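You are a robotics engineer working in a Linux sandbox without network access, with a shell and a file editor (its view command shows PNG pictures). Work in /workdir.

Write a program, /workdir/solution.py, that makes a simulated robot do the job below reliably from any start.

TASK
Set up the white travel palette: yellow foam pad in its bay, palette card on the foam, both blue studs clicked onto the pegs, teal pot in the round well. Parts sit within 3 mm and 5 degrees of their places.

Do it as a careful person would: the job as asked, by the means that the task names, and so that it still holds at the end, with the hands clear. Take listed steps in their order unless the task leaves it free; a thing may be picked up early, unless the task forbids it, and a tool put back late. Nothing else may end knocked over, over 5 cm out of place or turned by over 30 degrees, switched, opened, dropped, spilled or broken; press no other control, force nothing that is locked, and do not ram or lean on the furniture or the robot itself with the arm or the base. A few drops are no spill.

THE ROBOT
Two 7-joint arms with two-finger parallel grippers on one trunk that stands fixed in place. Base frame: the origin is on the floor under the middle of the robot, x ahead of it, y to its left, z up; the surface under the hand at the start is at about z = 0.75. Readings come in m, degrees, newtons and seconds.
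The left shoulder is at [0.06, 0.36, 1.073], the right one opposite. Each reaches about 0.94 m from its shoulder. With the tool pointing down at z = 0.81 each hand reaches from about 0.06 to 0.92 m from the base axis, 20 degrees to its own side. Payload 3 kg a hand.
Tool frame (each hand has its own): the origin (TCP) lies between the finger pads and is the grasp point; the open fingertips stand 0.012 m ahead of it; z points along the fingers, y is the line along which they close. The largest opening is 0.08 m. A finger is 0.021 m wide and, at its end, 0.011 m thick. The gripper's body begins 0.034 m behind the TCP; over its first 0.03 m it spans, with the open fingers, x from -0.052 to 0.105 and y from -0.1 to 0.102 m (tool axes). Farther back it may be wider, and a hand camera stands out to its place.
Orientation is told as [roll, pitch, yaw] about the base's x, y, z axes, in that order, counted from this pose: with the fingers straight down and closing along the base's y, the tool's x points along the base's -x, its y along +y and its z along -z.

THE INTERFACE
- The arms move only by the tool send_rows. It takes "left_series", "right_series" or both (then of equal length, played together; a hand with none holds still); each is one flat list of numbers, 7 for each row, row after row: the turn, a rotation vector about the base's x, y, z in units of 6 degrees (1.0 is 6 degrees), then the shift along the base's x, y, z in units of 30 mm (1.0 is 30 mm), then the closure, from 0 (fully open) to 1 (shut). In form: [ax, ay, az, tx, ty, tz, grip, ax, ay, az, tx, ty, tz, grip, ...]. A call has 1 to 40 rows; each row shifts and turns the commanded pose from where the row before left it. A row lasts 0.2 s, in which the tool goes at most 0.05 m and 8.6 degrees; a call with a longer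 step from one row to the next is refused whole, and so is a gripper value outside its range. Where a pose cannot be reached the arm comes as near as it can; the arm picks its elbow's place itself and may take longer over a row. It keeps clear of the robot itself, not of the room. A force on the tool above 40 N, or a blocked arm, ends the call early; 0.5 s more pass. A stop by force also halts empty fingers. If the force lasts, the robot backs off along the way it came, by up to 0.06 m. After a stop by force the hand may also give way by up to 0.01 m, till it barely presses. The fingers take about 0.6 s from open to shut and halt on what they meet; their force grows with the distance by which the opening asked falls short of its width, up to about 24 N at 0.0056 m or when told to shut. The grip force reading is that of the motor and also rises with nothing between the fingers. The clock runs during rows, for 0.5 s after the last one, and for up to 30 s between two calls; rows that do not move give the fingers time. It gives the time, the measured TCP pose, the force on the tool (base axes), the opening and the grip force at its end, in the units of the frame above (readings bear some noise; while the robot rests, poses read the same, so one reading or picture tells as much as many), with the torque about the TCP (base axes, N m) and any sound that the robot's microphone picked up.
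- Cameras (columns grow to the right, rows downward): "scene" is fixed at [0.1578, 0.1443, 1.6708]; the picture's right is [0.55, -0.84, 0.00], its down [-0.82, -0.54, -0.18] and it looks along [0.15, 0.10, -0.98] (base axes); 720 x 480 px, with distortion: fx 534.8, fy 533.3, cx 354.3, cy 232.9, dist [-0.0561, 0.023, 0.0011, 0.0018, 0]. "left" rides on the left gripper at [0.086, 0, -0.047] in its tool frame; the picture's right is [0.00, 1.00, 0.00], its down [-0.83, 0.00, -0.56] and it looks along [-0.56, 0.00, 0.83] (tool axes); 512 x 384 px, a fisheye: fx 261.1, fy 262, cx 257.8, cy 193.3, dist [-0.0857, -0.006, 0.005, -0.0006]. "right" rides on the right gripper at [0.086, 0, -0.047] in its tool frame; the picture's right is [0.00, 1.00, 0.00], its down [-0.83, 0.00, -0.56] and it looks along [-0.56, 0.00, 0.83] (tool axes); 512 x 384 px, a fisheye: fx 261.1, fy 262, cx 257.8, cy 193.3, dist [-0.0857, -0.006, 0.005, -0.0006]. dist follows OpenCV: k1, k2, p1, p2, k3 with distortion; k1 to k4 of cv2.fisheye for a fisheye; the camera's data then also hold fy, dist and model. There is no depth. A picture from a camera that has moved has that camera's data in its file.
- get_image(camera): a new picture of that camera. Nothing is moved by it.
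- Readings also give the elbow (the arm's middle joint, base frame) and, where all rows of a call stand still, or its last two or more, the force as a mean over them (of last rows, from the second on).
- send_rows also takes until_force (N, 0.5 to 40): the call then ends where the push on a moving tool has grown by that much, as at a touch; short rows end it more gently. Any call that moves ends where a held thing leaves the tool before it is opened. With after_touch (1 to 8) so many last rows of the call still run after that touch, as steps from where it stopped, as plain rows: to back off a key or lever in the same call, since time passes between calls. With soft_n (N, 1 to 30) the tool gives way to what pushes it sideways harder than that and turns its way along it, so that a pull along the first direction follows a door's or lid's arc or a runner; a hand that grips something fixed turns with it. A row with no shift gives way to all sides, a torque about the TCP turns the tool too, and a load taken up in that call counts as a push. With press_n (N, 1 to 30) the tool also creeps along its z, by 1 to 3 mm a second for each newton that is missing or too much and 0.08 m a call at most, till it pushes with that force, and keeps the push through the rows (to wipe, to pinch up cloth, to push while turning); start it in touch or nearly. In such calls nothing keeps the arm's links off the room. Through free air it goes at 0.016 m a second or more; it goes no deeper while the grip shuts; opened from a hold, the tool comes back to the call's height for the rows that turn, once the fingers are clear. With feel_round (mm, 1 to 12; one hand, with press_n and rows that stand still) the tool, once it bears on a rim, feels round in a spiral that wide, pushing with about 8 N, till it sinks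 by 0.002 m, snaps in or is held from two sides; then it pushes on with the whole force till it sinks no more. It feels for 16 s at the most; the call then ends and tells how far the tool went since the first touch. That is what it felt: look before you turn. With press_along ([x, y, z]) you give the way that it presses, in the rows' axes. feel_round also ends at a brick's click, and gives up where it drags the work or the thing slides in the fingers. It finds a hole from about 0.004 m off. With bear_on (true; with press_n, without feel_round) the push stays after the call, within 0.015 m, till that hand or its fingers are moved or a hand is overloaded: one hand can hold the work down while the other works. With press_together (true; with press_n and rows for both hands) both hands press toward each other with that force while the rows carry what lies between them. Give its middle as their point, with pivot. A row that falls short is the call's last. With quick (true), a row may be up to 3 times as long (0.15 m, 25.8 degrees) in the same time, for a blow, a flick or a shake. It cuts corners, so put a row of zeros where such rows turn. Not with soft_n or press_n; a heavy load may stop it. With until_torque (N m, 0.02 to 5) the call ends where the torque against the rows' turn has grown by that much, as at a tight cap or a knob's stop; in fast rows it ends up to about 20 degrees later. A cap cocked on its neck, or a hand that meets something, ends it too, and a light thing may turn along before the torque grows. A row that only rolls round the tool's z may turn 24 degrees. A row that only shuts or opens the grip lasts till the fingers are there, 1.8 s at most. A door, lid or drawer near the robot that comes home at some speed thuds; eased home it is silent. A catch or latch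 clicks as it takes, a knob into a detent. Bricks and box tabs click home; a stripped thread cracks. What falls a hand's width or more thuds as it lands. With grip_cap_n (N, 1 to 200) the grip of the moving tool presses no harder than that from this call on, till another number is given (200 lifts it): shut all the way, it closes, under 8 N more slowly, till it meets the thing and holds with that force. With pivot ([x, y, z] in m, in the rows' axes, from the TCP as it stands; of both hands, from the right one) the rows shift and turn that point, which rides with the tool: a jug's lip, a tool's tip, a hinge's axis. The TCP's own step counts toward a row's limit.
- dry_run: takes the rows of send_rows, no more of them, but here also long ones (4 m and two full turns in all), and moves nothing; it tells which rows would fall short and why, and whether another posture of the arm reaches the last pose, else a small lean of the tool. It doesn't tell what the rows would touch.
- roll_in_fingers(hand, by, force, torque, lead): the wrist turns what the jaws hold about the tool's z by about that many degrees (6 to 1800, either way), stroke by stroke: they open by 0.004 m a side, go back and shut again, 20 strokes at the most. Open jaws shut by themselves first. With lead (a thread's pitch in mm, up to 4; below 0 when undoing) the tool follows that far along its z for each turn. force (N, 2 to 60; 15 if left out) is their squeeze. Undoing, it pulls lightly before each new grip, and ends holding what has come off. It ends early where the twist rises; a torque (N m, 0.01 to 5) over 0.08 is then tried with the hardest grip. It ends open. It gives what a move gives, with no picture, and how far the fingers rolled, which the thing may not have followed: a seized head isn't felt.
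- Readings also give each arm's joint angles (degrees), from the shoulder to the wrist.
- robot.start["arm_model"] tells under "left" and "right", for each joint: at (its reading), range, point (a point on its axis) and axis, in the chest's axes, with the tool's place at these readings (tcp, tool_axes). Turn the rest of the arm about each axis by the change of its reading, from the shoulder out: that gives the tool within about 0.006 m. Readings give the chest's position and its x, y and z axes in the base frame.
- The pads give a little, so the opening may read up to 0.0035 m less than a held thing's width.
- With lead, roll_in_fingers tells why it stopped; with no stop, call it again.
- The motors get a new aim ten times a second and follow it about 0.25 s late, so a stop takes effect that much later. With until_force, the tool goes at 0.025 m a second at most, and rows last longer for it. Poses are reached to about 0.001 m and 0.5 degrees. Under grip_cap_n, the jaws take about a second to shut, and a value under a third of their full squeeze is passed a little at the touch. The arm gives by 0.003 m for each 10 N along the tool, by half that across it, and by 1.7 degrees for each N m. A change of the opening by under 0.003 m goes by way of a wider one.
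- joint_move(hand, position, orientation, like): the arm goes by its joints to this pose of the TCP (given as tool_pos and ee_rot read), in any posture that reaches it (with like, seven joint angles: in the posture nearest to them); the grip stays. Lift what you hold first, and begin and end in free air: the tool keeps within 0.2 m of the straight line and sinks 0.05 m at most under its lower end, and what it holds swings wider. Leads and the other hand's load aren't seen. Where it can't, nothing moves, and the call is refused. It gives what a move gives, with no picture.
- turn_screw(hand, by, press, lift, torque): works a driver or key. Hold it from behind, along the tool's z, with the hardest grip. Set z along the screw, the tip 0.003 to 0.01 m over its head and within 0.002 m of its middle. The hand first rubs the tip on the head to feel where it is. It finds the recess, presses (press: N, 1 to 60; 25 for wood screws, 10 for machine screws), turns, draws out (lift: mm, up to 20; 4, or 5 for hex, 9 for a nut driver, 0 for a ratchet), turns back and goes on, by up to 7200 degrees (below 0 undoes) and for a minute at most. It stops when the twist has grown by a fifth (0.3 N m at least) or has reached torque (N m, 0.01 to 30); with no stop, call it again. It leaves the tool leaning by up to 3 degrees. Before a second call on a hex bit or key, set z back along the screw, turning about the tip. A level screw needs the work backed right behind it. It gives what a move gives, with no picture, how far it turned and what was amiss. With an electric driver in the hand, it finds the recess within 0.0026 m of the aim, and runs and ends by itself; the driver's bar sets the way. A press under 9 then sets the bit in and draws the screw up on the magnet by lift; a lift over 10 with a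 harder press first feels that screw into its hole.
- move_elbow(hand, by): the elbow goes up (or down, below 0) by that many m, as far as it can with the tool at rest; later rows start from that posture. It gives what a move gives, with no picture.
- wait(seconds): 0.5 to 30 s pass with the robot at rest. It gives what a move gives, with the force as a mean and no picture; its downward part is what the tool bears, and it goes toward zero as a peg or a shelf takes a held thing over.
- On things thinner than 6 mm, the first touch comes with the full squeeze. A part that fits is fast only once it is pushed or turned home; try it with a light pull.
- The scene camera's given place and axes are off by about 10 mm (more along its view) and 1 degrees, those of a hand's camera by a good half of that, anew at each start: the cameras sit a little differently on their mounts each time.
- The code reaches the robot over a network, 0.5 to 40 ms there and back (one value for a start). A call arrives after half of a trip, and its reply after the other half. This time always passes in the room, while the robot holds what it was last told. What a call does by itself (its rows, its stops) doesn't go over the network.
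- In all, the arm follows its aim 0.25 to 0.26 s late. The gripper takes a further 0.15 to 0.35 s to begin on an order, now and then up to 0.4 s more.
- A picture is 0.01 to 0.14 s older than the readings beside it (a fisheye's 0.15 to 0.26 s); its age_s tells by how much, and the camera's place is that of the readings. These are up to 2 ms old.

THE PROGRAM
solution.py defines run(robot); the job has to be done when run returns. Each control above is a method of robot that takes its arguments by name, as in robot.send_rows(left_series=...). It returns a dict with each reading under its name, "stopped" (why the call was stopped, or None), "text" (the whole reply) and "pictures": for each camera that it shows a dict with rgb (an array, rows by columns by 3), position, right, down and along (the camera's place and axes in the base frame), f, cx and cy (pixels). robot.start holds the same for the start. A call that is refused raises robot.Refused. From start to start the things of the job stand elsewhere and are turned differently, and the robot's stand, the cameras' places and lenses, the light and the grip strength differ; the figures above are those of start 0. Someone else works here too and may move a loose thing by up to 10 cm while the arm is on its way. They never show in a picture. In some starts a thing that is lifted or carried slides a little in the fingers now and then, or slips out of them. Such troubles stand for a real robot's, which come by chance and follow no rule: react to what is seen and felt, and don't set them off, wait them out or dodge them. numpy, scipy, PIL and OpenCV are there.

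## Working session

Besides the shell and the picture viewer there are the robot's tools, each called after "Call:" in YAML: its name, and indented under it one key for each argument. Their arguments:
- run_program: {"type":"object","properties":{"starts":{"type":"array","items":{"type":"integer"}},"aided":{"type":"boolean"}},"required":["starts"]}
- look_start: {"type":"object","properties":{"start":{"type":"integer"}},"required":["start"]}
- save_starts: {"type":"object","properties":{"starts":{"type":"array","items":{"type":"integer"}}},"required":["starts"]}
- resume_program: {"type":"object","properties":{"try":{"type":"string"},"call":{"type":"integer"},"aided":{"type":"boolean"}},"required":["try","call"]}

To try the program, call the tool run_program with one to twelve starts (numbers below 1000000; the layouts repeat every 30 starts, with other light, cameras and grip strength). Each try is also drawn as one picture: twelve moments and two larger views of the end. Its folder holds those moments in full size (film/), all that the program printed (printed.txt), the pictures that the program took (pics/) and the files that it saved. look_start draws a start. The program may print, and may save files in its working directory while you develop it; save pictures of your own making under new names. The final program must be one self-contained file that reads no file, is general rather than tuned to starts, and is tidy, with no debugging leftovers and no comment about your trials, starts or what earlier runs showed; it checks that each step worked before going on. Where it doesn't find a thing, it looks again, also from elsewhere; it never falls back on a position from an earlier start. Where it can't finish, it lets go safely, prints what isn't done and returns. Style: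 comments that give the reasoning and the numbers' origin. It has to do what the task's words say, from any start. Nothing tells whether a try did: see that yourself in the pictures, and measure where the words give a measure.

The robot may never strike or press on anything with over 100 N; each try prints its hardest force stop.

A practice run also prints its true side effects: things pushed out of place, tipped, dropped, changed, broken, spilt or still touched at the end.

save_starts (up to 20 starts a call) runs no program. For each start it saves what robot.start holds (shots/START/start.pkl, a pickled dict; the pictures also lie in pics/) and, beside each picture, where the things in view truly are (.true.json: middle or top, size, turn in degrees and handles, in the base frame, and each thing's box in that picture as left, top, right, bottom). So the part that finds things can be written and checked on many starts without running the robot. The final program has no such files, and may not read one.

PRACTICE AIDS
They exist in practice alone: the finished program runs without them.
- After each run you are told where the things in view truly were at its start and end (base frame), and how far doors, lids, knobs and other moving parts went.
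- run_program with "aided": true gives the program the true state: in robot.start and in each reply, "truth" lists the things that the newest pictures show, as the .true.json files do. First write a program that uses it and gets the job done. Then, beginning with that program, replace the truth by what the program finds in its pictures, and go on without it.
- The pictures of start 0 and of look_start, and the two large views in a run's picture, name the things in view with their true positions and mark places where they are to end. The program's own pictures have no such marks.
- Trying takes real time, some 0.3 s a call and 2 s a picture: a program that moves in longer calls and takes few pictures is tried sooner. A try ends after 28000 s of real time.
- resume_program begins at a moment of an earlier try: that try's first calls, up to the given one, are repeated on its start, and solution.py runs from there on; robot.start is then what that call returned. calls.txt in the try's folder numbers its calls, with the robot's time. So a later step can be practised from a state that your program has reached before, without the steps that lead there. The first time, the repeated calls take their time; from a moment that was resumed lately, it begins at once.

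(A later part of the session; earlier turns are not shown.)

```bash
cd /workdir && cat src/10_base.py src/40_grip.py
```

```text
"""Set up the travel palette: foam pad, card, both studs and the pot, in that order.

The left arm does all of it, guided by its own camera. The seats leave about 1 mm of play, far
less than the cameras' given places are good for, so the camera is first calibrated on the
palette's outline and the bench's height is felt. Things are then found by colour and placed
exactly by fitting their outlines to several pictures at once.

Each round looks at the next part from close by, pinches it where the fingers have room, sees how
it sits in them, carries it low and seats it. Then the palette is looked at and felt, and only
what is found seated counts as done. So a slip, a drop or a shoved thing just means another round.

Lengths are in m and angles in degrees, unless marked; poses are in the robot's base frame.
"""
from itertools import islice, product

import cv2
import numpy as np
from scipy.ndimage import gaussian_filter1d
from scipy.spatial import ConvexHull
from scipy.spatial.transform import Rotation as Rot

MM = 0.001
UP = np.array([0.0, 0.0, 1.0])
FLAT = np.array([1.0, 1.0, 0.0])
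DOWN = np.diag([-1.0, 1.0, -1.0])       # tool axes at roll = pitch = yaw = 0

# The robot, from its description.
BENCH = 0.75                            # nominal height of the bench top
SHOULDER = np.array([0.06, 0.36, 1.073])
TIP = 12 * MM                           # fingertips ahead of the TCP
FINGER = 21 * MM                        # a finger's width
OPEN = 80 * MM
EYE = np.array([0.086, 0.0, -0.047])    # hand camera in the tool frame
EYE_AXES = np.array([[0, 1, 0], [-0.827, 0, -0.562], [-0.562, 0, 0.827]]).T
# By the arm model the elbow is straight at a stretch (see below) of 0.719 m and fully bent at
# 0.213 m. To come nearer still, down to 0.18 m, the arm swings it aside toward the trunk.
BENT, SWUNG = 0.216, 0.185
CRUISE = BENCH + 0.092                  # TCP height at which the tips clear all in the work area


# ---------------------------------------------------------------- geometry

def unit(v):
    return v / np.maximum(np.linalg.norm(v, axis=-1, keepdims=True), 1e-12)


def turn(axis, degrees):
    return Rot.from_rotvec(np.radians(degrees) * np.asarray(axis, float)).as_matrix()


def along(degrees):
    return np.array([np.cos(np.radians(degrees)), np.sin(np.radians(degrees)), 0.0])


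def bearing(v):
    return np.degrees(np.arctan2(v[1], v[0]))


def wrap(degrees, period=360.0):
    return (degrees + period / 2) % period - period / 2


def radius(p):
    """Level distance from the shoulder."""
    return np.linalg.norm((p - SHOULDER) * FLAT, axis=-1)


def slope(v):
    """Angle between a direction and the vertical."""
    return np.degrees(np.arccos(np.clip(abs(v[2]), 0, 1)))


def upright(yaw):
    """Tool axes with the fingers straight down; the camera looks toward `yaw`."""
    return turn(UP, yaw) @ DOWN


def leaning(p, R, degrees):
    """R tipped so that the fingers point away from the shoulder, which adds reach at p."""
    return turn(np.cross(unit((p - SHOULDER) * FLAT), UP), degrees) @ R


def yaw_and_lean(p, R):
    """Split tool axes into a yaw and a lean (rotation vector).

    The last joint reads yaw minus the arm's bearing and runs from -209 to 119 degrees,
    so the yaw is unwrapped about the middle of that range."""
    axis = np.cross(UP, -R[:, 2])
    lean = unit(axis) * np.arctan2(np.linalg.norm(axis), -R[2, 2])
    yaw = bearing((Rot.from_rotvec(-lean).as_matrix() @ R @ DOWN)[:, 0])
    middle = bearing(p - SHOULDER) - 45
    return middle + wrap(yaw - middle), lean


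def stretch(p, R):
    """Distance from the shoulder to the wrist, which by the arm model lies 0.21 m behind
    the TCP and 0.088 m off the tool's axis."""
    w = p - 0.2104 * R[:, 2] - SHOULDER
    axial = w @ R[:, 2]
    return np.hypot(axial, np.linalg.norm(w - axial * R[:, 2]) - 0.088)


def twist(p, R):
    """About what the last joint reads at this pose."""
    return yaw_and_lean(p, R)[0] - bearing(p - SHOULDER)


def reachable(p, R, near=BENT, far=0.706):
    return near < stretch(p, R) < far and -200 < twist(p, R) < 110


def held_off(p, R, least):
    """The pose, shifted away from the shoulder if its stretch is less than that."""
    for _ in range(3):
        p = p + max(least - stretch(p, R), 0) * unit((p - SHOULDER) * FLAT)
    return p, R


# ---------------------------------------------------------------- the arm

class Arm:
    """The left arm. Rows count from the commanded pose, which is tracked here as the aim."""

    def __init__(self, robot):
        self.robot = robot
        self.closure = 0.0
        self.held = None                # the part in the fingers, in the tool frame
        self.popped = False             # a stud was heard to come off its peg
        self.read(robot.start)
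        self.aim_p, self.aim_R = self.p, self.R

    def read(self, reply):
        self.p = np.array(reply["left_tool_pos"])
        self.R = Rot.from_euler("xyz", reply["left_ee_rot"], degrees=True).as_matrix() @ DOWN
        self.width = reply["left_grip_width"]
        self.swing = reply["left_joint angles"][2]      # of the elbow, out of the arm's upright plane
        self.stopped = reply["stopped"]
        self.heard = str(reply.get("heard"))
        self.popped |= "pop" in self.heard

    def play(self, poses, **options):
        """Run through absolute poses, one row each. False if the robot stopped on the way."""
        for first in range(0, len(poses), 40):
            rows, lag = [], self.aim_p - self.p
            for p, R in poses[first:first + 40]:
                rotation = Rot.from_matrix(R @ self.aim_R.T).as_rotvec(degrees=True)
                rows += [*rotation / 6, *(p - self.aim_p) / 0.03, self.closure]
                self.aim_p, self.aim_R = p, R
            reply = self.robot.send_rows(left_series=[float(v) for v in rows], **options)
            self.read(reply)
            fell_short = "out of reach" in reply["text"] or np.linalg.norm(self.aim_p - self.p) > 12 * MM
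            if self.stopped or fell_short:
                # After a stop or a row out of reach the robot aims at where the tool got.
                self.aim_p, self.aim_R = self.p + lag * FLAT * (np.linalg.norm(lag) < 3 * MM), self.R
                return False
        return True

    def path(self, p, R, step, start=None):
        """Poses to the goal, eased in and out. They curve round the shoulder, where a straight
        line could leave the arm's reach, and turn the way the last joint allows."""
        ends = []
        for q, axes in (start or (self.aim_p, self.aim_R), (p, R)):
            yaw, lean = yaw_and_lean(q, axes)
            polar = radius(q), bearing(q - SHOULDER), q[2] - SHOULDER[2]
            ends.append(np.r_[polar, yaw, lean, min(stretch(q, axes), BENT)])
        change = ends[1] - ends[0]
        length = np.linalg.norm(change[:3] * [1, np.radians(max(ends[0][0], ends[1][0])), 1])
        angle = abs(change[3]) + np.degrees(np.linalg.norm(change[4:7]))
        # A row may turn 8.6 degrees. The first and the last row are half steps.
        steps = np.r_[0.5, np.ones(int(max(length / step, angle / 8.3))), 0.5] if length + angle * MM > 2 * MM else [1]
        states = ends[0] + np.outer(np.cumsum(steps) / np.sum(steps), change)
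        return [held_off(SHOULDER + r * along(around) + z * UP, Rot.from_rotvec(lean).as_matrix() @ upright(yaw), least)
                for r, around, z, yaw, *lean, least in states]

    def move(self, p, R=None, step=0.04, **options):
        return self.play(self.path(p, self.aim_R if R is None else R, step), **options)

    def route(self, stops, step):
        """Poses from the present aim through all the stops."""
        poses = [(self.aim_p, self.aim_R)]
        for stop in stops:
            poses += self.path(*stop, step, start=poses[-1])
        return poses[1:]

    def travel(self, p, R, height=CRUISE, step=0.04, via=()):
        """Up to a safe height, across and down. Rising bends the elbow further, so near the shoulder
        the way goes outward as well. A second of still rows follows: the arm is 0.25 s late and
        sways on by up to 1 mm, and a picture is as much as 0.26 s older than the pose read with it."""
        stops = [held_off(q * FLAT + height * UP, axes, BENT)
                 for q, axes in [(self.aim_p, self.aim_R), *via, (p, R)] if q[2] < height]
        poses = self.route(stops + [(p, R)], step)
        return self.play(poses + 5 * poses[-1:])

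    def rise(self, height, step=0.04):
        least = min(stretch(self.aim_p, self.aim_R), BENT)
        return self.move(*held_off(self.aim_p + height * UP, self.aim_R, least), step)

    def reset_elbow(self):
        """An elbow that has swung aside stays there, and then meets the trunk. In free air,
        a move by the joints sets it upright again."""
        if abs(self.swing) > 60:
            around = bearing(self.p - SHOULDER)
            p = SHOULDER + 0.42 * along(around) - 0.1 * UP
            self.travel(p, self.aim_R)
            self.read(self.robot.joint_move(hand="left", position=p.tolist(), orientation=[0.0, 0.0, around - 45],
                                            like=[-around, -10.0, 0.0, 150.0, 0.0, 45.0, -45.0]))
            self.aim_p, self.aim_R = self.p, self.R

    def settle(self, p, R, within=0.5 * MM):
        """Correct the pose by the readings; False if something is in the way. Even the least
        move scatters by 0.5 mm, so this takes several goes, and the demand eases with each."""
        for attempt in range(12):
            miss = p - self.p
            askew = Rot.from_matrix(R @ self.R.T).as_rotvec()
            ease = 1 + attempt / 15
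            if np.linalg.norm(miss * [1, 1, 0.6]) < within * ease and np.linalg.norm(askew) < np.radians(0.3) * ease:
                break
            righted = Rot.from_rotvec(0.8 * askew).as_matrix() @ self.aim_R
            if not self.move(self.aim_p + 0.75 * miss, righted, until_force=4):
                return False
        return np.linalg.norm(p - self.p) < 2 * MM

    def touch(self, shift, force=3.0, step=2 * MM):
        """Shift slowly till something pushes back with that force; True if it did."""
        count = int(np.ceil(np.linalg.norm(shift) / step))
        poses = [(self.aim_p + shift * k / count, self.aim_R) for k in range(1, count + 1)]
        return not self.play(poses, until_force=force)

    def jaws(self, width, **options):
        """False if a tip caught on something and tripped the force stop."""
        self.closure = float(np.clip(1 - width / OPEN, 0, 1))
        return self.play([(self.aim_p, self.aim_R)] * 2, **options)


def park_right_arm(robot):
    """One arm does the job; the other waits in front of its own shoulder, out of the way."""
    shift = np.array([0.38, -0.46, 1.05]) - robot.start["right_tool_pos"]
    count = int(np.linalg.norm(shift) / 0.04) + 1
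    robot.send_rows(right_series=[0.0, 0.0, 0.0, *map(float, shift / count / 0.03), 0.0] * count)


def viewpoint(target, yaw, distance, slant=23.0):
    """A tool pose from which the camera sees the target from about that distance, looking
    toward `yaw` at `slant` from the vertical. Where that is out of reach, the tool leans,
    shifts or rises as little as will do. None if nothing does."""
    outward = unit((target - SHOULDER) * FLAT)
    wish = target + distance * (np.cos(np.radians(slant)) * UP - np.sin(np.radians(slant)) * along(yaw))
    options = [(abs(lean) / 12 + abs(shift) / 0.02 + rise / 0.02, lean, shift, rise)
               for lean in (0, 10, 20, 30, -10, -20)
               for shift in (0, -0.02, -0.04, -0.06, -0.09, -0.12, -0.16, 0.02, 0.04, 0.07, 0.1)
               for rise in (0, 0.02, 0.05, 0.09)]
    for _, lean, shift, rise in sorted(options):
        R = leaning(target, upright(yaw), lean)
        eye = wish + shift * outward + rise * UP
        p = eye - R @ EYE
        x, y, z = (target - eye) @ R @ EYE_AXES
        # The picture's top edge is 44 degrees off its axis, the fingers begin 17 below it.
        in_sight = -21 < np.degrees(np.arctan2(y, z)) < 6 and abs(np.degrees(np.arctan2(x, z))) < 30
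        if in_sight and p[2] > CRUISE - 0.02 + abs(lean) * 0.0008 and reachable(p, R, 0.235, 0.70):
            return p, R
    return None



# ---------------------------------------------------------------- choosing a grip

def body_points():
    """The gripper's body in the tool frame: its face, the wall behind, the box on that wall,
    and the camera's lowest edges. They lie close enough for a peg not to slip between them."""
    wall, box = turn([0, 1, 0], 90), lattice(0.024, 0.04, 8 * MM)
    camera = [(x * MM, y * MM, z * MM) for x, z in ((80, -58), (99, -46), (118, -70)) for y in range(-20, 21, 8)]
    return np.vstack([lattice(0.06, 0.204, 8.5 * MM) - 0.034 * UP,
                      lattice(0.016, 0.204, 8.5 * MM) @ wall - [0.03, 0, 0.05],
                      box - [0.04, 0, 0.04], box @ wall - [0.052, 0, 0.052], camera])


BODY = body_points()


def hand_points(opening, width):
    """The gripper's underside in the tool frame, with the fingers anywhere between the two gaps."""
    across = np.linspace(-FINGER / 2, FINGER / 2, 5)
    profile = [(y, TIP) for y in np.linspace(width / 2 + 1.5 * MM, opening / 2 + 11 * MM, 6)]
    profile += [(opening / 2 + y * MM, z * MM) for y, z in ((15, 2), (20, -8), (26, -20))]
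    return np.vstack([[(x, side * y, z) for x in across for side in (-1, 1) for y, z in profile], BODY])


# The bite is how far the fingertips reach below a part's top: (wanted, least) in mm. The foam
# and the stud stand out past the tips, to enter the bay and to go home on the peg first; the
# pot is held above the 8.5 mm that sink into the well.
BITE = {FOAM: (4.5, 2.5), CARD: (2.0, 0.45), STUD: (11.5, 6), POT: (16, 9)}
PAD = 17.5 * MM                         # the pads' length
# With the tips on the bench, the hand can pitch this far before its camera or its back touches.
PITCH = (-28, 44)


def pitch_of(up):
    """The hand's pitch, camera upward, at which this direction of the tool frame is vertical."""
    return np.degrees(np.arctan2(up[0], -up[2]))


def sheet_grips(thing):
    """Ways to pinch a sheet across its width: cost, TCP, tool axes, the direction in which the
    grip can be made shallower, its bite, and the most bite at which both edges are on the pads."""
    kind = thing.kind
    for frame in (thing.R, thing.R @ turn(UP, 180)):
        level_roll = -np.degrees(np.arctan2(frame[2, 1], frame[2, 2]))
        level_pitch = np.degrees(np.arcsin(frame[2, 0]))
        for roll, pitch in product({level_roll, *range(-15, 16, 3)}, {level_pitch, *range(-35, 36, 5)}):
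            rolled = frame @ turn([1, 0, 0], roll)
            R = rolled @ turn([0, 1, 0], pitch) @ DOWN
            spread = kind.width * abs(np.sin(np.radians(roll)))     # between the two edges, along the pads
            corner = FINGER / 2 * abs(np.sin(np.radians(pitch)))
            bite = BITE[kind][0] * MM
            p = thing.at(UP * kind.height) - rolled[:, 2] * (spread / 2 + bite - TIP * np.cos(np.radians(pitch)))
            most = PAD + corner - spread + (0.5 if kind is FOAM else -1.5) * MM
            for s in np.arange(-44, 45, 4) * MM if slope(R[:, 2]) < 37 else ():
                cost = abs(s) / 0.03 + abs(roll) / 5 + abs(pitch) / 8
                yield cost, p + s * frame[:, 0], R, rolled[:, 2], bite + corner, most


def cup_grips(thing):
    """The same for a round part, pinched across its axis. One that has tumbled is best taken
    with the hand pitched toward its axis, so that pitching back stands it up."""
    kind, axis = thing.kind, thing.R[:, 2]
    level = unit(np.cross(UP + [1e-6, 0, 0], axis))
    bite = BITE[kind][0] * MM
    # A part on its side touches the pads only along its middle, so the tips go deeper.
    beyond = bite - kind.height / 2 + 7 * MM * np.hypot(*axis[:2])
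    for closing in (turn(axis, yaw) @ level for yaw in np.arange(0, 360, 7.5)):
        up = unit(UP - closing * closing[2])
        for pitch in range(PITCH[0], PITCH[1] + 1, 4) if abs(closing[2]) < 0.2 else ():
            R = turn(closing, pitch) @ np.c_[np.cross(up, closing), closing, -up]
            aslant = pitch_of(axis @ R)
            cost = abs(aslant) / 8 + abs(aslant - np.clip(aslant, *PITCH)) / 4 + abs(closing[2]) * 5
            for s in (0, -3 * MM, 3 * MM, -5 * MM, 5 * MM):
                yield cost + abs(s) / 0.004, thing.middle + R @ [s, 0, beyond - TIP], R, up, bite, bite + MM


def choose_grip(bench, thing, failed):
    """The best way to pinch the thing: (tool pose, opening), or None.

    Square grips at the middle come first. Where the fingers have no room for that or the arm
    no reach, the grip may move along the part, pitch about the closing line, or roll. Last
    come grips with too little bite: they miss a sheet half sunk in the bay, but push it in."""
    kind = thing.kind
    best, best_cost = None, np.inf
    grips = cup_grips(thing) if kind.is_round else sheet_grips(thing)
    for base, p, R, up, bite, most in sorted(grips, key=lambda grip: grip[0]):
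        if base >= best_cost:
            break
        for gap in (6 * MM, 3 * MM) if reachable(p, R, SWUNG) else ():
            opening = kind.width + 2 * gap
            hand = p + hand_points(opening, kind.width * (1 if kind.is_round else abs(R[:, 1] @ thing.R[:, 1]))) @ R.T
            way_in = np.vstack([hand - back * R[:, 2] for back in (0, 0.006, 0.014, 0.025)])
            lift = max(-bench.clearance(way_in, but=thing), 0) / up[2]
            tool = Thing(None, p + lift * up, R)
            cost = (base + 3 * lift / bite + 8 * (bite - lift < BITE[kind][1] * MM) + 0.5 * (gap < 4 * MM)
                    + slope(R[:, 2]) / 40 + awkwardness(tool))
            for old in failed:          # a grip like one that failed is likely to fail too
                cost += 3 * ramp(np.linalg.norm(tool.p - old.p) / 0.012 + np.linalg.norm(R - old.R) / 0.3, 1.5, 0)
            if cost < best_cost and (3 if kind.is_round else -1.2) * MM < bite - lift < most:
                best, best_cost = (tool, opening), cost
    return best


def reaching(p, R):
    """R, leaned as far as it takes to reach p and 5 cm above it."""
    leans = [leaning(p, R, lean) for lean in (0, 10, 20, 30)]
    return next((R for R in leans if stretch(p - 0.05 * R[:, 2], R) < 0.68), leans[-1])


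def choose_push(bench, thing):
    """How to push a leaning sheet off its prop: the tool pose behind its upper edge, as low as
    the tips can pass, and the stroke. That ends at the sheet's middle, which is past the prop.
    None if the tips would pass over the edge."""
    slide = Thing(None, thing.p, turn(UP, bearing(thing.R[:, 2])))      # its x points downhill
    face = thing.at(lattice(thing.kind.length, thing.kind.width, 0.05) + UP * thing.kind.height)
    back = 4 * MM - slide.local(face)[:, 0].min()
    R = reaching(max(thing.p, slide.at([-back - FINGER / 2, 0, 0]), key=radius), bench.easiest(slide))
    stroke = (back + 2 * MM) * slide.R[:, 0]
    hand = (hand_points(0.02, 0.02) - TIP * UP) @ R.T
    swept = np.vstack([hand + share * stroke for share in np.linspace(0, 1, 9)])
    starts = [slide.at([-back - FINGER / 2, aside * MM, 0]) for aside in (0, 15, -15, 30, -30)]
    starts = [p + (0.7 * MM - bench.clearance(p + swept, thing)) * UP for p in starts]
    tips = min(starts, key=lambda p: round(p[2], 3))
    front = tips + FINGER / 2 * R[:, 0] * np.sign(R[:, 0] @ stroke)
    return (Thing(None, tips - TIP * R[:, 2], R), stroke) if face[:, 2].max() > front[2] + MM else None


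def lies_flat(bench, thing):
    """On the bench, or on the 3 mm of the mat or the lid's floor."""
    return thing.p[2] < bench.level + 4.5 * MM and thing.tilt < 4


def choose_drag(bench, thing):
    """How to draw a sheet to where the fingers reach and have room beside it: the tool pose that
    presses on it, the stroke, and whether there is room at its end. The card follows only 0.6 of
    the stroke, so the tips start at its trailing side."""
    kind, flat = thing.kind, lies_flat(bench, thing)
    lying = Thing(kind, thing.p * FLAT + (thing.p[2] if flat else bench.level) * UP, turn(UP, bearing(thing.R[:, 0])))
    R = reaching(thing.p, bench.easiest(lying.moved(HALF_TURN / 2)))
    face = thing.at(lattice(kind.length, kind.width, 5 * MM))[:, None]
    hand = hand_points(0.02, 0.02)[:, None]
    area = lattice(kind.length, kind.width + 0.04, 4 * MM)
    # Room for the sheet, and for the fingers at its middle or else at one of its ends.
    needs = [(abs(area[:, 1]) < kind.width / 2) | (abs(area[:, 0] - s) < 0.018) for s in (0, -0.04, 0.04)]
    area = lying.at(area)
    pinches = [bench.easiest(lying) @ turn([0, 1, 0], pitch) for pitch in (-20, 0, 20)]
    firm = grown(bench.bare & bench.hull, -5 * MM)

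    def way(shift):
        start = np.clip(-shift @ thing.R, [-0.03, -0.012, 0], [0.03, 0.012, 0]) * flat
        press = Thing(None, thing.at(start + UP * kind.height) - TIP * R[:, 2], R)
        stroke = shift / (0.6 if kind is CARD else 0.9)
        in_the_way = np.mean([bench.clearance(face + share * shift, thing, 0) < -1.5 * MM
                              for share in np.linspace(0.1, 1, 7)])
        taken = bench.clearance(area[:, None] + shift, thing) < -1.5 * MM
        lacks = [np.mean(taken[need]) for need in needs]
        bumps = np.mean([bench.clearance(press.at(hand) + share * stroke, thing) < -5 * MM for share in (0, 0.5, 1)])
        safe = bench.amid(area[needs[0]] + shift)
        able = (safe or firm[cell_of(thing.p + stroke)]) and reachable(press.p + stroke, R)
        too_far = ramp(min(stretch(lying.p + shift + TIP * UP, axes) for axes in pinches), 0.69, 0.79)
        # Drawn against the palette, the card slides under it and is pinned.
        harm = 300 * (in_the_way + bumps) + 20 * (not safe) + 100 * (not able)
        want = 30 * lacks[0] + 5 * (min(lacks) > 0) + 40 * too_far
        return harm + want + np.linalg.norm(shift) / 0.1, press, stroke, min(lacks) == 0

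    # What a sheet is propped on may come along, and that must stay within 5 cm of its place.
    distances = (0.015, 0.03, 0.05, 0.08) if flat else (0.015,)
    ways = (way(distance * along(yaw)) for distance in distances for yaw in range(0, 360, 15))
    return min(ways, key=lambda w: w[0])[1:]


def choose_spread(bench, thing):
    """Where to open the fingers just above a flat sheet, so that they nudge aside what hems it in:
    the tool pose at which they meet the least, or None. They reach 24 mm past its edges."""
    hand = hand_points(OPEN, 0.02)[:, None]
    ways = [(cost, Thing(None, p + (bite + 1.5 * MM) * up, R)) for cost, p, R, up, bite, _ in sheet_grips(thing)
            if cost < 4 and abs(R[2, 1]) < np.sin(np.radians(1.6)) and reachable(p, R) and lies_flat(bench, thing)]
    costs = [cost + np.sum(bench.clearance(tool.at(hand), thing) < 0) / 3 + awkwardness(tool) for cost, tool in ways]
    return ways[np.argmin(costs)][1] if ways else None


def awkwardness(tool):
    """A cost for poses near the ends of the elbow's and the last joint's ranges."""
    reach = stretch(tool.p, tool.R)
    return abs(twist(tool.p, tool.R) + 45) / 400 + ramp(reach, 0.69, 0.706) + 3 * ramp(reach, 0.24, SWUNG)
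```

```bash
cd /workdir && cat src/50_job.py
```

```text
# ---------------------------------------------------------------- the job

SQUEEZE = {FOAM: 12, CARD: 10, STUD: 200, POT: 18}      # N; the stud must stand the push onto its peg
# How far a part may have slid or turned in the fingers, as a freedom for the fit.
# One picture cannot tell a small part's shift from its distance, and it is its weight that makes it slide.
IN_HAND = {FOAM: (8, 1, 3, 4, 6, 1), CARD: (8, 1, 3, 4, 6, 1), STUD: (0, 0, 5, 0, 0, 0), POT: (0, 0, 5, 0, 0, 0)}
# How far the fingertips may reach below a part's underside (mm) when it is seated. They stay on
# the rim: a sheet falls the rest of the way, and lands true only from close above.
OVERHANG = {FOAM: 3, CARD: 3, STUD: -0.5, POT: -10}


class Job:
    def __init__(self, robot):
        self.arm = Arm(robot)
        self.eye = Eye(robot, self.arm)
        self.bench = Bench(self.arm, self.eye)
        self.failed = []                # tool poses of grips that came to nothing
        self.shifts = 0                 # how often the next part has been shifted to get at it
        self.doubted = np.zeros(3)      # where the palette was when it last seemed to have moved

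    @property
    def tool(self):
        return Thing(None, self.arm.p, self.arm.R)

    def missing(self):
        return [name for name in SEATS if name not in self.bench.seated]

    def loose_parts(self):
        """Those known that would do for the next step, the nearest first."""
        return sorted(self.bench.parts(SEATS[self.missing()[0]][0]), key=lambda t: radius(t.p))

    def work(self):
        """Always do the first step that the palette shows to be open, so whatever goes wrong
        on the way is met by looking again."""
        self.bench.calibrate()
        for _ in range(30):
            try:
                self.advance(self.missing()[0])
            except Lost:
                self.let_go()
                self.search()
            if not self.missing():
                return
        raise Stuck("the parts do not stay in their places")

    def search(self):
        """Look at everything anew; while the next part does not show, also from other places."""
        for ahead in (0.1, 0.17, 0.0):
            close = self.bench.inspect()
            self.bench.survey(self.bench.overview(ahead), close)
            if not self.missing() or self.loose_parts():
                return
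        raise Stuck("the next part is not to be found")

    def advance(self, name):
        """Pick up the part for that seat and put it there, or down again for a better grip."""
        if not self.loose_parts():
            raise Lost
        thing = self.bench.close_up(self.loose_parts()[0])
        grip = choose_grip(self.bench, thing, self.failed)
        misses = sum(np.linalg.norm(f.p - thing.p) < 0.07 for f in self.failed)
        # If a card leans across its width, the pads pass over its low edge, so one miss is enough.
        patience = 0 if thing.kind is CARD and abs(thing.R[2, 1]) > np.sin(np.radians(10)) else 3
        if not thing.kind.is_round and (grip is None or misses > patience):
            self.failed.clear()
            self.shift(thing)
            raise Lost
        if grip is None:
            raise Stuck(f"there is no way to grip the {thing.kind.name}")
        self.pick(thing, *grip)
        if not self.ready_to_seat() or (thing.kind.is_round and thing.tilt > 12):
            self.set_down(name)
        elif self.place(name):
            self.bench.inspect()
        else:
            self.set_down(name)
            raise Lost

    def pick(self, thing, grip, opening):
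        """Pinch the thing and lift it."""
        arm, kind = self.arm, thing.kind
        tried = any(np.linalg.norm(f.p - grip.p) < 0.02 for f in self.failed)
        self.failed.append(grip)
        arm.jaws(opening)
        if not arm.travel(*held_off(grip.at(-0.025 * UP), grip.R, min(stretch(grip.p, grip.R), BENT))):
            raise Lost
        # It may have been moved while the arm was on its way. This one picture can err, so it
        # does not speak twice against the same place.
        freedom = 4, 4, 0, 0, 0, 0 if kind.is_round else 3
        again = fit(thing, [self.eye.look()], freedom, (10, 6, 3, 3), self.bench.screens(thing))
        plain = thing.tilt < 25 and (kind is not CARD or self.bench.palette.top(thing.p) < 0)
        if plain and not tried and (again.match < 0.4 or np.linalg.norm(again.p - thing.p) > 4 * MM):
            raise Lost
        self.pinch(thing, grip, opening)
        arm.held = thing.inside(self.tool)
        middle = arm.held.middle * [1, 0, 1]                # the fingers centre it
        if kind.is_round:                                   # and square it
            arm.held.R = turn([0, -1, 0], pitch_of(arm.held.R[:, 2])) @ DOWN
        arm.held.p += middle - arm.held.middle
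        self.bench.things.remove(thing)
        self.check_hold()
        arm.rise(0.018, step=0.008)
        self.measure(self.look(), IN_HAND[kind])
        self.failed, self.shifts = [], 0

    def pinch(self, thing, grip, opening):
        """Close the fingers on the thing. A tip may ride over the card's thin edge, so they
        first go just 4 mm past its width: if they get there, it has not been swept aside
        and they can try again. A leaning card is better swept off its prop."""
        arm, kind = self.arm, thing.kind
        wary = kind is CARD and abs(grip.R[:, 1] @ thing.R[:, 2]) < np.sin(np.radians(6))
        cap = SQUEEZE[kind]
        for _ in range(4):
            self.reach_down(thing, grip, opening)
            caught = not wary or (arm.jaws(kind.width - 4 * MM, grip_cap_n=cap) and arm.width > kind.width - 1.5 * MM)
            if caught and arm.jaws(0, grip_cap_n=cap):
                return
            arm.jaws(opening)
            arm.move(arm.aim_p - 5 * MM * arm.aim_R[:, 2])
        raise Lost

    def reach_down(self, thing, grip, opening):
        """Bring the open fingers down beside the thing, by touch, in case they land on something."""
        arm, kind = self.arm, thing.kind
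        near = grip.at(-(BITE[kind][0] + 2.5) * MM * UP)
        if arm.touch(near - arm.p) or not arm.settle(near, grip.R, 0.8 * MM):
            raise Lost
        # The card is 0.6 mm thin; where it lies on something, the tips have to rest on that too.
        if kind is CARD and self.bench.clearance(grip.at(hand_points(opening, kind.width)), but=thing) < 0.5 * MM:
            arm.touch(grip.at(2.5 * MM * UP) - arm.p, step=1.5 * MM)
        elif not arm.touch(grip.p - arm.p):
            arm.settle(grip.p, grip.R, 0.7 * MM)
        if grip.local(arm.p)[2] < -2.5 * MM:
            raise Lost

    def shift(self, thing):
        """Where a sheet cannot be pinched as it lies, push it off its prop, or else press two
        fingertips on it and draw it into the open. If there is no way out for it, or three
        shifts have not helped, the fingers make room instead."""
        arm, bench = self.arm, self.bench
        self.shifts += 1
        push = thing.tilt > 8 and choose_push(bench, thing)
        start, stroke, frees = (*push, True) if push else choose_drag(bench, thing)
        spread = (not frees or self.shifts % 4 == 0) and choose_spread(bench, thing)
        start = spread or start
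        arm.jaws(0.02)
        if not arm.travel(start.at(-0.025 * UP), start.R):
            return
        if spread:
            if not arm.touch(start.p - arm.p) and arm.settle(start.p, start.R):
                for opening in np.linspace(0.04, OPEN, 9):      # gently, so that nothing skids on
                    arm.jaws(opening)
        elif push:
            arm.touch(start.p - arm.p)
            if arm.settle(start.p, start.R):
                arm.touch(stroke, 4)
        elif arm.touch(start.p - arm.p - 0.01 * UP):
            arm.move(arm.aim_p + stroke, step=4 * MM, press_n=3)
            arm.aim_p = arm.p

    def check_hold(self):
        """The opening reads up to 3.5 mm under a held thing's width, less still if it is held aslant."""
        arm = self.arm
        least = arm.held.kind.width * abs(arm.held.R[1, 1]) - 5 * MM
        if not least < arm.width < arm.held.kind.width + 3 * MM or "left the tool" in str(arm.stopped):
            raise Lost

    def look(self):
        self.check_hold()
        return self.eye.look()

    def measure(self, view, freedom):
        """See how the part sits in the fingers. Where it was gripped is known better than one
        picture tells (0.5 mm and 2 degrees for a sheet, twice that for a small part), so only
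        a clear change counts."""
        part, view.load = view.load, None
        slides = (0, 7 * MM, 14 * MM) if part.kind.is_round else (0,)
        guesses = [Thing(part.kind, part.p - slide * UP, part.R) for slide in slides]
        found = max((fit(guess, [view], freedom) for guess in guesses), key=lambda t: t.match)
        if found.match > {CARD: 0.15, POT: 0.3}.get(part.kind, 0.5):
            pinch = part.local(view.tool.p) * [1, 0, 0] + UP * part.kind.height / 2
            shift = part.local(found.at(pinch)) - pinch
            askew = Rot.from_matrix(part.R.T @ found.R).as_rotvec()
            doubt = 2 if part.kind.is_round else 1
            shift *= abs(shift) > doubt * np.array([0.9, 0.9, 1.2]) * MM
            R = part.R @ Rot.from_rotvec(askew * (abs(askew) > doubt * np.radians(2.5))).as_matrix()
            part = Thing(part.kind, part.at(pinch + shift) - R @ pinch, R)
        self.arm.held, view.load = part.inside(view.tool), part

    def tool_for(self, goal):
        """The tool pose that puts the held part at the goal, but with the closing line level,
        so that neither finger touches down early, and pitched no more than the hand can."""
        held = self.arm.held
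        pitch = np.clip(pitch_of(held.R[:, 2]), *PITCH)
        R = upright(bearing((goal.R @ held.R.T)[:, 1]) - 90) @ turn([0, 1, 0], pitch)
        return Thing(None, goal.middle - R @ held.middle, R)

    def underside(self):
        """Points on the held part and under the hand, in the tool frame."""
        kind = self.arm.held.kind
        face = np.vstack([lattice(kind.length, kind.width, 5 * MM), kind.outline[0]])
        face = face[kind.covers(face[:, 0], face[:, 1], MM)]
        part = self.arm.held.at(np.vstack([face, face + UP * kind.height]))
        return np.vstack([part, hand_points(kind.width, kind.width)])

    def ready_to_seat(self):
        """Whether the part is held square enough, and close enough to the tips."""
        held = self.arm.held
        overhang = -held.local(hand_points(held.kind.width, held.kind.width))[:, 2].min()
        return overhang < OVERHANG[held.kind] * MM and abs(held.R[1, 2]) < np.sin(np.radians(4))

    def best_way(self, goal):
        """Of the turns that leave the goal the same, the one that suits the arm and has room;
        with its cost, which is over 5 if none does."""
        def cost(turned):
            tool = self.tool_for(turned)
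            hand = tool.at(hand_points(goal.kind.width + 8 * MM, goal.kind.width))
            hand[:, 2] += max(self.bench.level - hand[:, 2].min(), 0)
            room = self.bench.clearance(hand) if goal.kind.is_round else 1
            swing = abs(yaw_and_lean(tool.p, tool.R)[0] - yaw_and_lean(self.arm.p, self.arm.R)[0])
            return 10 * (not reachable(tool.p, tool.R, 0.2)) + awkwardness(tool) + 6 * ramp(room, MM, -MM) + swing / 600

        yaws = range(0, 360, 15 if goal.kind.is_round else 180)
        ways = [Thing(goal.kind, goal.p, goal.R @ turn(UP, yaw)) for yaw in yaws]
        return min(((way, cost(way)) for way in ways), key=lambda pair: pair[1])

    def carry(self, tool):
        """Take the part over to above that tool pose: low, and round the things on the bench
        rather than over them, so that it comes to no harm if it slips out."""
        arm, bench, load = self.arm, self.bench, self.underside()

        def heights(via):
            """For each pose on the way, the lowest at which the TCP could pass there."""
            way = [(arm.p, arm.R)] + arm.route(via + [(tool.p, tool.R)], 0.015)
            return -bench.clearance(np.array([p * FLAT + load @ R.T for p, R in way]), margin=8 * MM)

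        floor = bench.level - (load @ tool.R.T)[:, 2].min()
        direct = arm.path(tool.p, tool.R, 0.015)
        aside = unit(np.cross(UP, tool.p - arm.p))
        detours = [(p + shift * aside, R)
                   for p, R in direct[2:-2:len(direct) // 4 + 1] for shift in np.arange(-0.12, 0.13, 0.04)]
        vias = [[]] + [[(p, R)] for p, R in detours if reachable(p, R, 0.24, 0.69) and bench.amid(p)]
        via = min(vias, key=lambda via: np.sum(1 + ((heights(via) - floor) / 0.01) ** 2))
        # The pot is the tallest loose thing, and someone may have put it in the way.
        least = floor + (STUD if arm.held.kind is POT else POT).height + 6 * MM
        height = max(heights(via).max() + 9 * MM, least, tool.p[2] + 0.012)
        arm.travel(tool.p * FLAT + height * UP, tool.R, height, 0.03, via)
        self.check_hold()

    def set_down(self, name):
        """Lay the part on a bare place of the bench; a round one that is put down aslant tips onto
        its nearest face. If there is no room for a sheet, it comes to lie flat over its seat too."""
        arm, bench = self.arm, self.bench
        spots = (spot for spot, cost in map(self.best_way, bench.free_spots(arm.held.kind)) if cost < 5)
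        for spot in islice(spots, 2):
            self.carry(self.tool_for(spot))
            self.measure(self.look(), IN_HAND[spot.kind])
            if self.lower() < 4 * MM:
                break
            bench.bare &= spot.top(GRID, 0.02) < 0          # something may have been put there
        else:
            if not arm.held.kind.is_round:
                self.hover(self.best_way(bench.seat(name))[0])
            self.lower()
            raise Lost                                      # how it comes to lie there has to be seen
        self.check_hold()
        bench.things.append(arm.held.carried_by(self.tool))
        self.let_go()

    def lower(self):
        """Lower the part till it touches; gives how far above the bench that was."""
        def gap():
            return self.tool.at(self.underside())[:, 2].min() - self.bench.level

        self.arm.touch(-(gap() + 4 * MM) * UP, step=1.2 * MM)
        return gap()

    def hover(self, seat):
        """Bring the held part over its seat and see whether it has slid; False if the palette
        seems to have been moved. If it was doubted before at this very place, it has not."""
        kind, palette = seat.kind, self.bench.palette
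        # The card stops short, so that its end shows against the foam rather than the white rim.
        self.carry(self.tool_for(seat).moved([-8 * MM * (kind is CARD), 0, 0, 0, 0, 0]))
        view = self.look()
        self.measure(view, (8, 0, 0, 0, 0, 0) if kind is CARD else IN_HAND[kind])
        if self.bench.palette_stays(view) or np.linalg.norm(palette.p - self.doubted) < 3 * MM:
            return True
        self.doubted = palette.p
        return False

    def place(self, name):
        """Put the held part in its place in the palette and let go; False if it is still held."""
        seat, _ = self.best_way(self.bench.seat(name))
        if not self.hover(seat):
            return False
        # A stud finds its peg from about 1 mm off, and most doubt lies along the tool's x.
        # The first miss may also come from a part that has slid, which the next picture shows.
        for offset in ((0, 0), (0, 0), (1, 0), (-1, 0), (0, 1), (0, -1), (2, 0), (-2, 0)):
            tool = self.tool_for(seat)
            tool.p += 1.4 * MM * (tool.R[:, :2] @ offset) * FLAT
            if self.push_in(tool) if seat.kind.is_round else self.lay_in(tool):
                self.bench.things.append(self.arm.held.carried_by(self.tool))
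                self.let_go()
                return True
            self.arm.rise(6 * MM)
            self.measure(self.look(), IN_HAND[seat.kind])
        return False

    def lay_in(self, tool):
        """The bay is only 2.4 mm wider than the foam, and the arm wanders by 1 mm on its way down,
        so the last correction comes at the very place of letting go."""
        tips = tool.at(hand_points(self.arm.held.kind.width, self.arm.held.kind.width))[:, 2].min()
        rim = self.bench.palette.at(UP * PALETTE.height)[2]
        goal = tool.p + max(rim + 1.2 * MM - tips, MM) * UP
        self.arm.touch(goal + 4 * MM * UP - self.arm.p)
        self.arm.settle(goal + 4 * MM * UP, tool.R, 0.8 * MM)
        self.arm.touch(goal - self.arm.p)
        self.arm.settle(goal, tool.R, 0.4 * MM)
        self.check_hold()
        return True

    def push_in(self, tool):
        """Line a round part up over its peg or well and lower it; True if it went home.
        One that stands on the peg's top or the well's rim is 8 mm too high."""
        arm, kind = self.arm, self.arm.held.kind
        above = tool.p + 10.5 * MM * UP
        arm.touch(above - arm.p)
        arm.settle(above, tool.R, 0.4 * MM)
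        self.check_hold()
        # The stud snaps home at 4 N and slides in the fingers at 21 N.
        arm.touch((tool.p[2] - 7 * MM - arm.p[2]) * UP, 3 if kind is POT else 8, step=1.5 * MM)
        self.check_hold()
        return "snap" in arm.heard or arm.p[2] < tool.p[2] + 4.5 * MM

    def let_go(self):
        """Open a little, so as not to sweep anything aside, draw back, and open fully."""
        arm = self.arm
        if arm.held:
            arm.jaws(arm.held.kind.width + 8 * MM)
            arm.held = None
        least = stretch(arm.aim_p, arm.aim_R) - 3 * MM
        arm.move(*held_off(arm.aim_p - 0.03 * arm.aim_R[:, 2], arm.aim_R, least), step=0.012)
        arm.closure = 0.0
        arm.move(*held_off(arm.aim_p * FLAT + max(arm.aim_p[2], CRUISE) * UP, arm.aim_R, BENT))


def run(robot):
    park_right_arm(robot)
    job = Job(robot)
    try:
        job.work()
    except Exception as trouble:        # whatever the cause, nothing may be left in the fingers
        print(f"Not done: {', '.join(job.missing())}. Reason: {trouble!r}")
        if job.arm.held:
            job.lower()
        job.let_go()
    job.arm.rise(0.12)                  # the hand ends well clear of the work
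```

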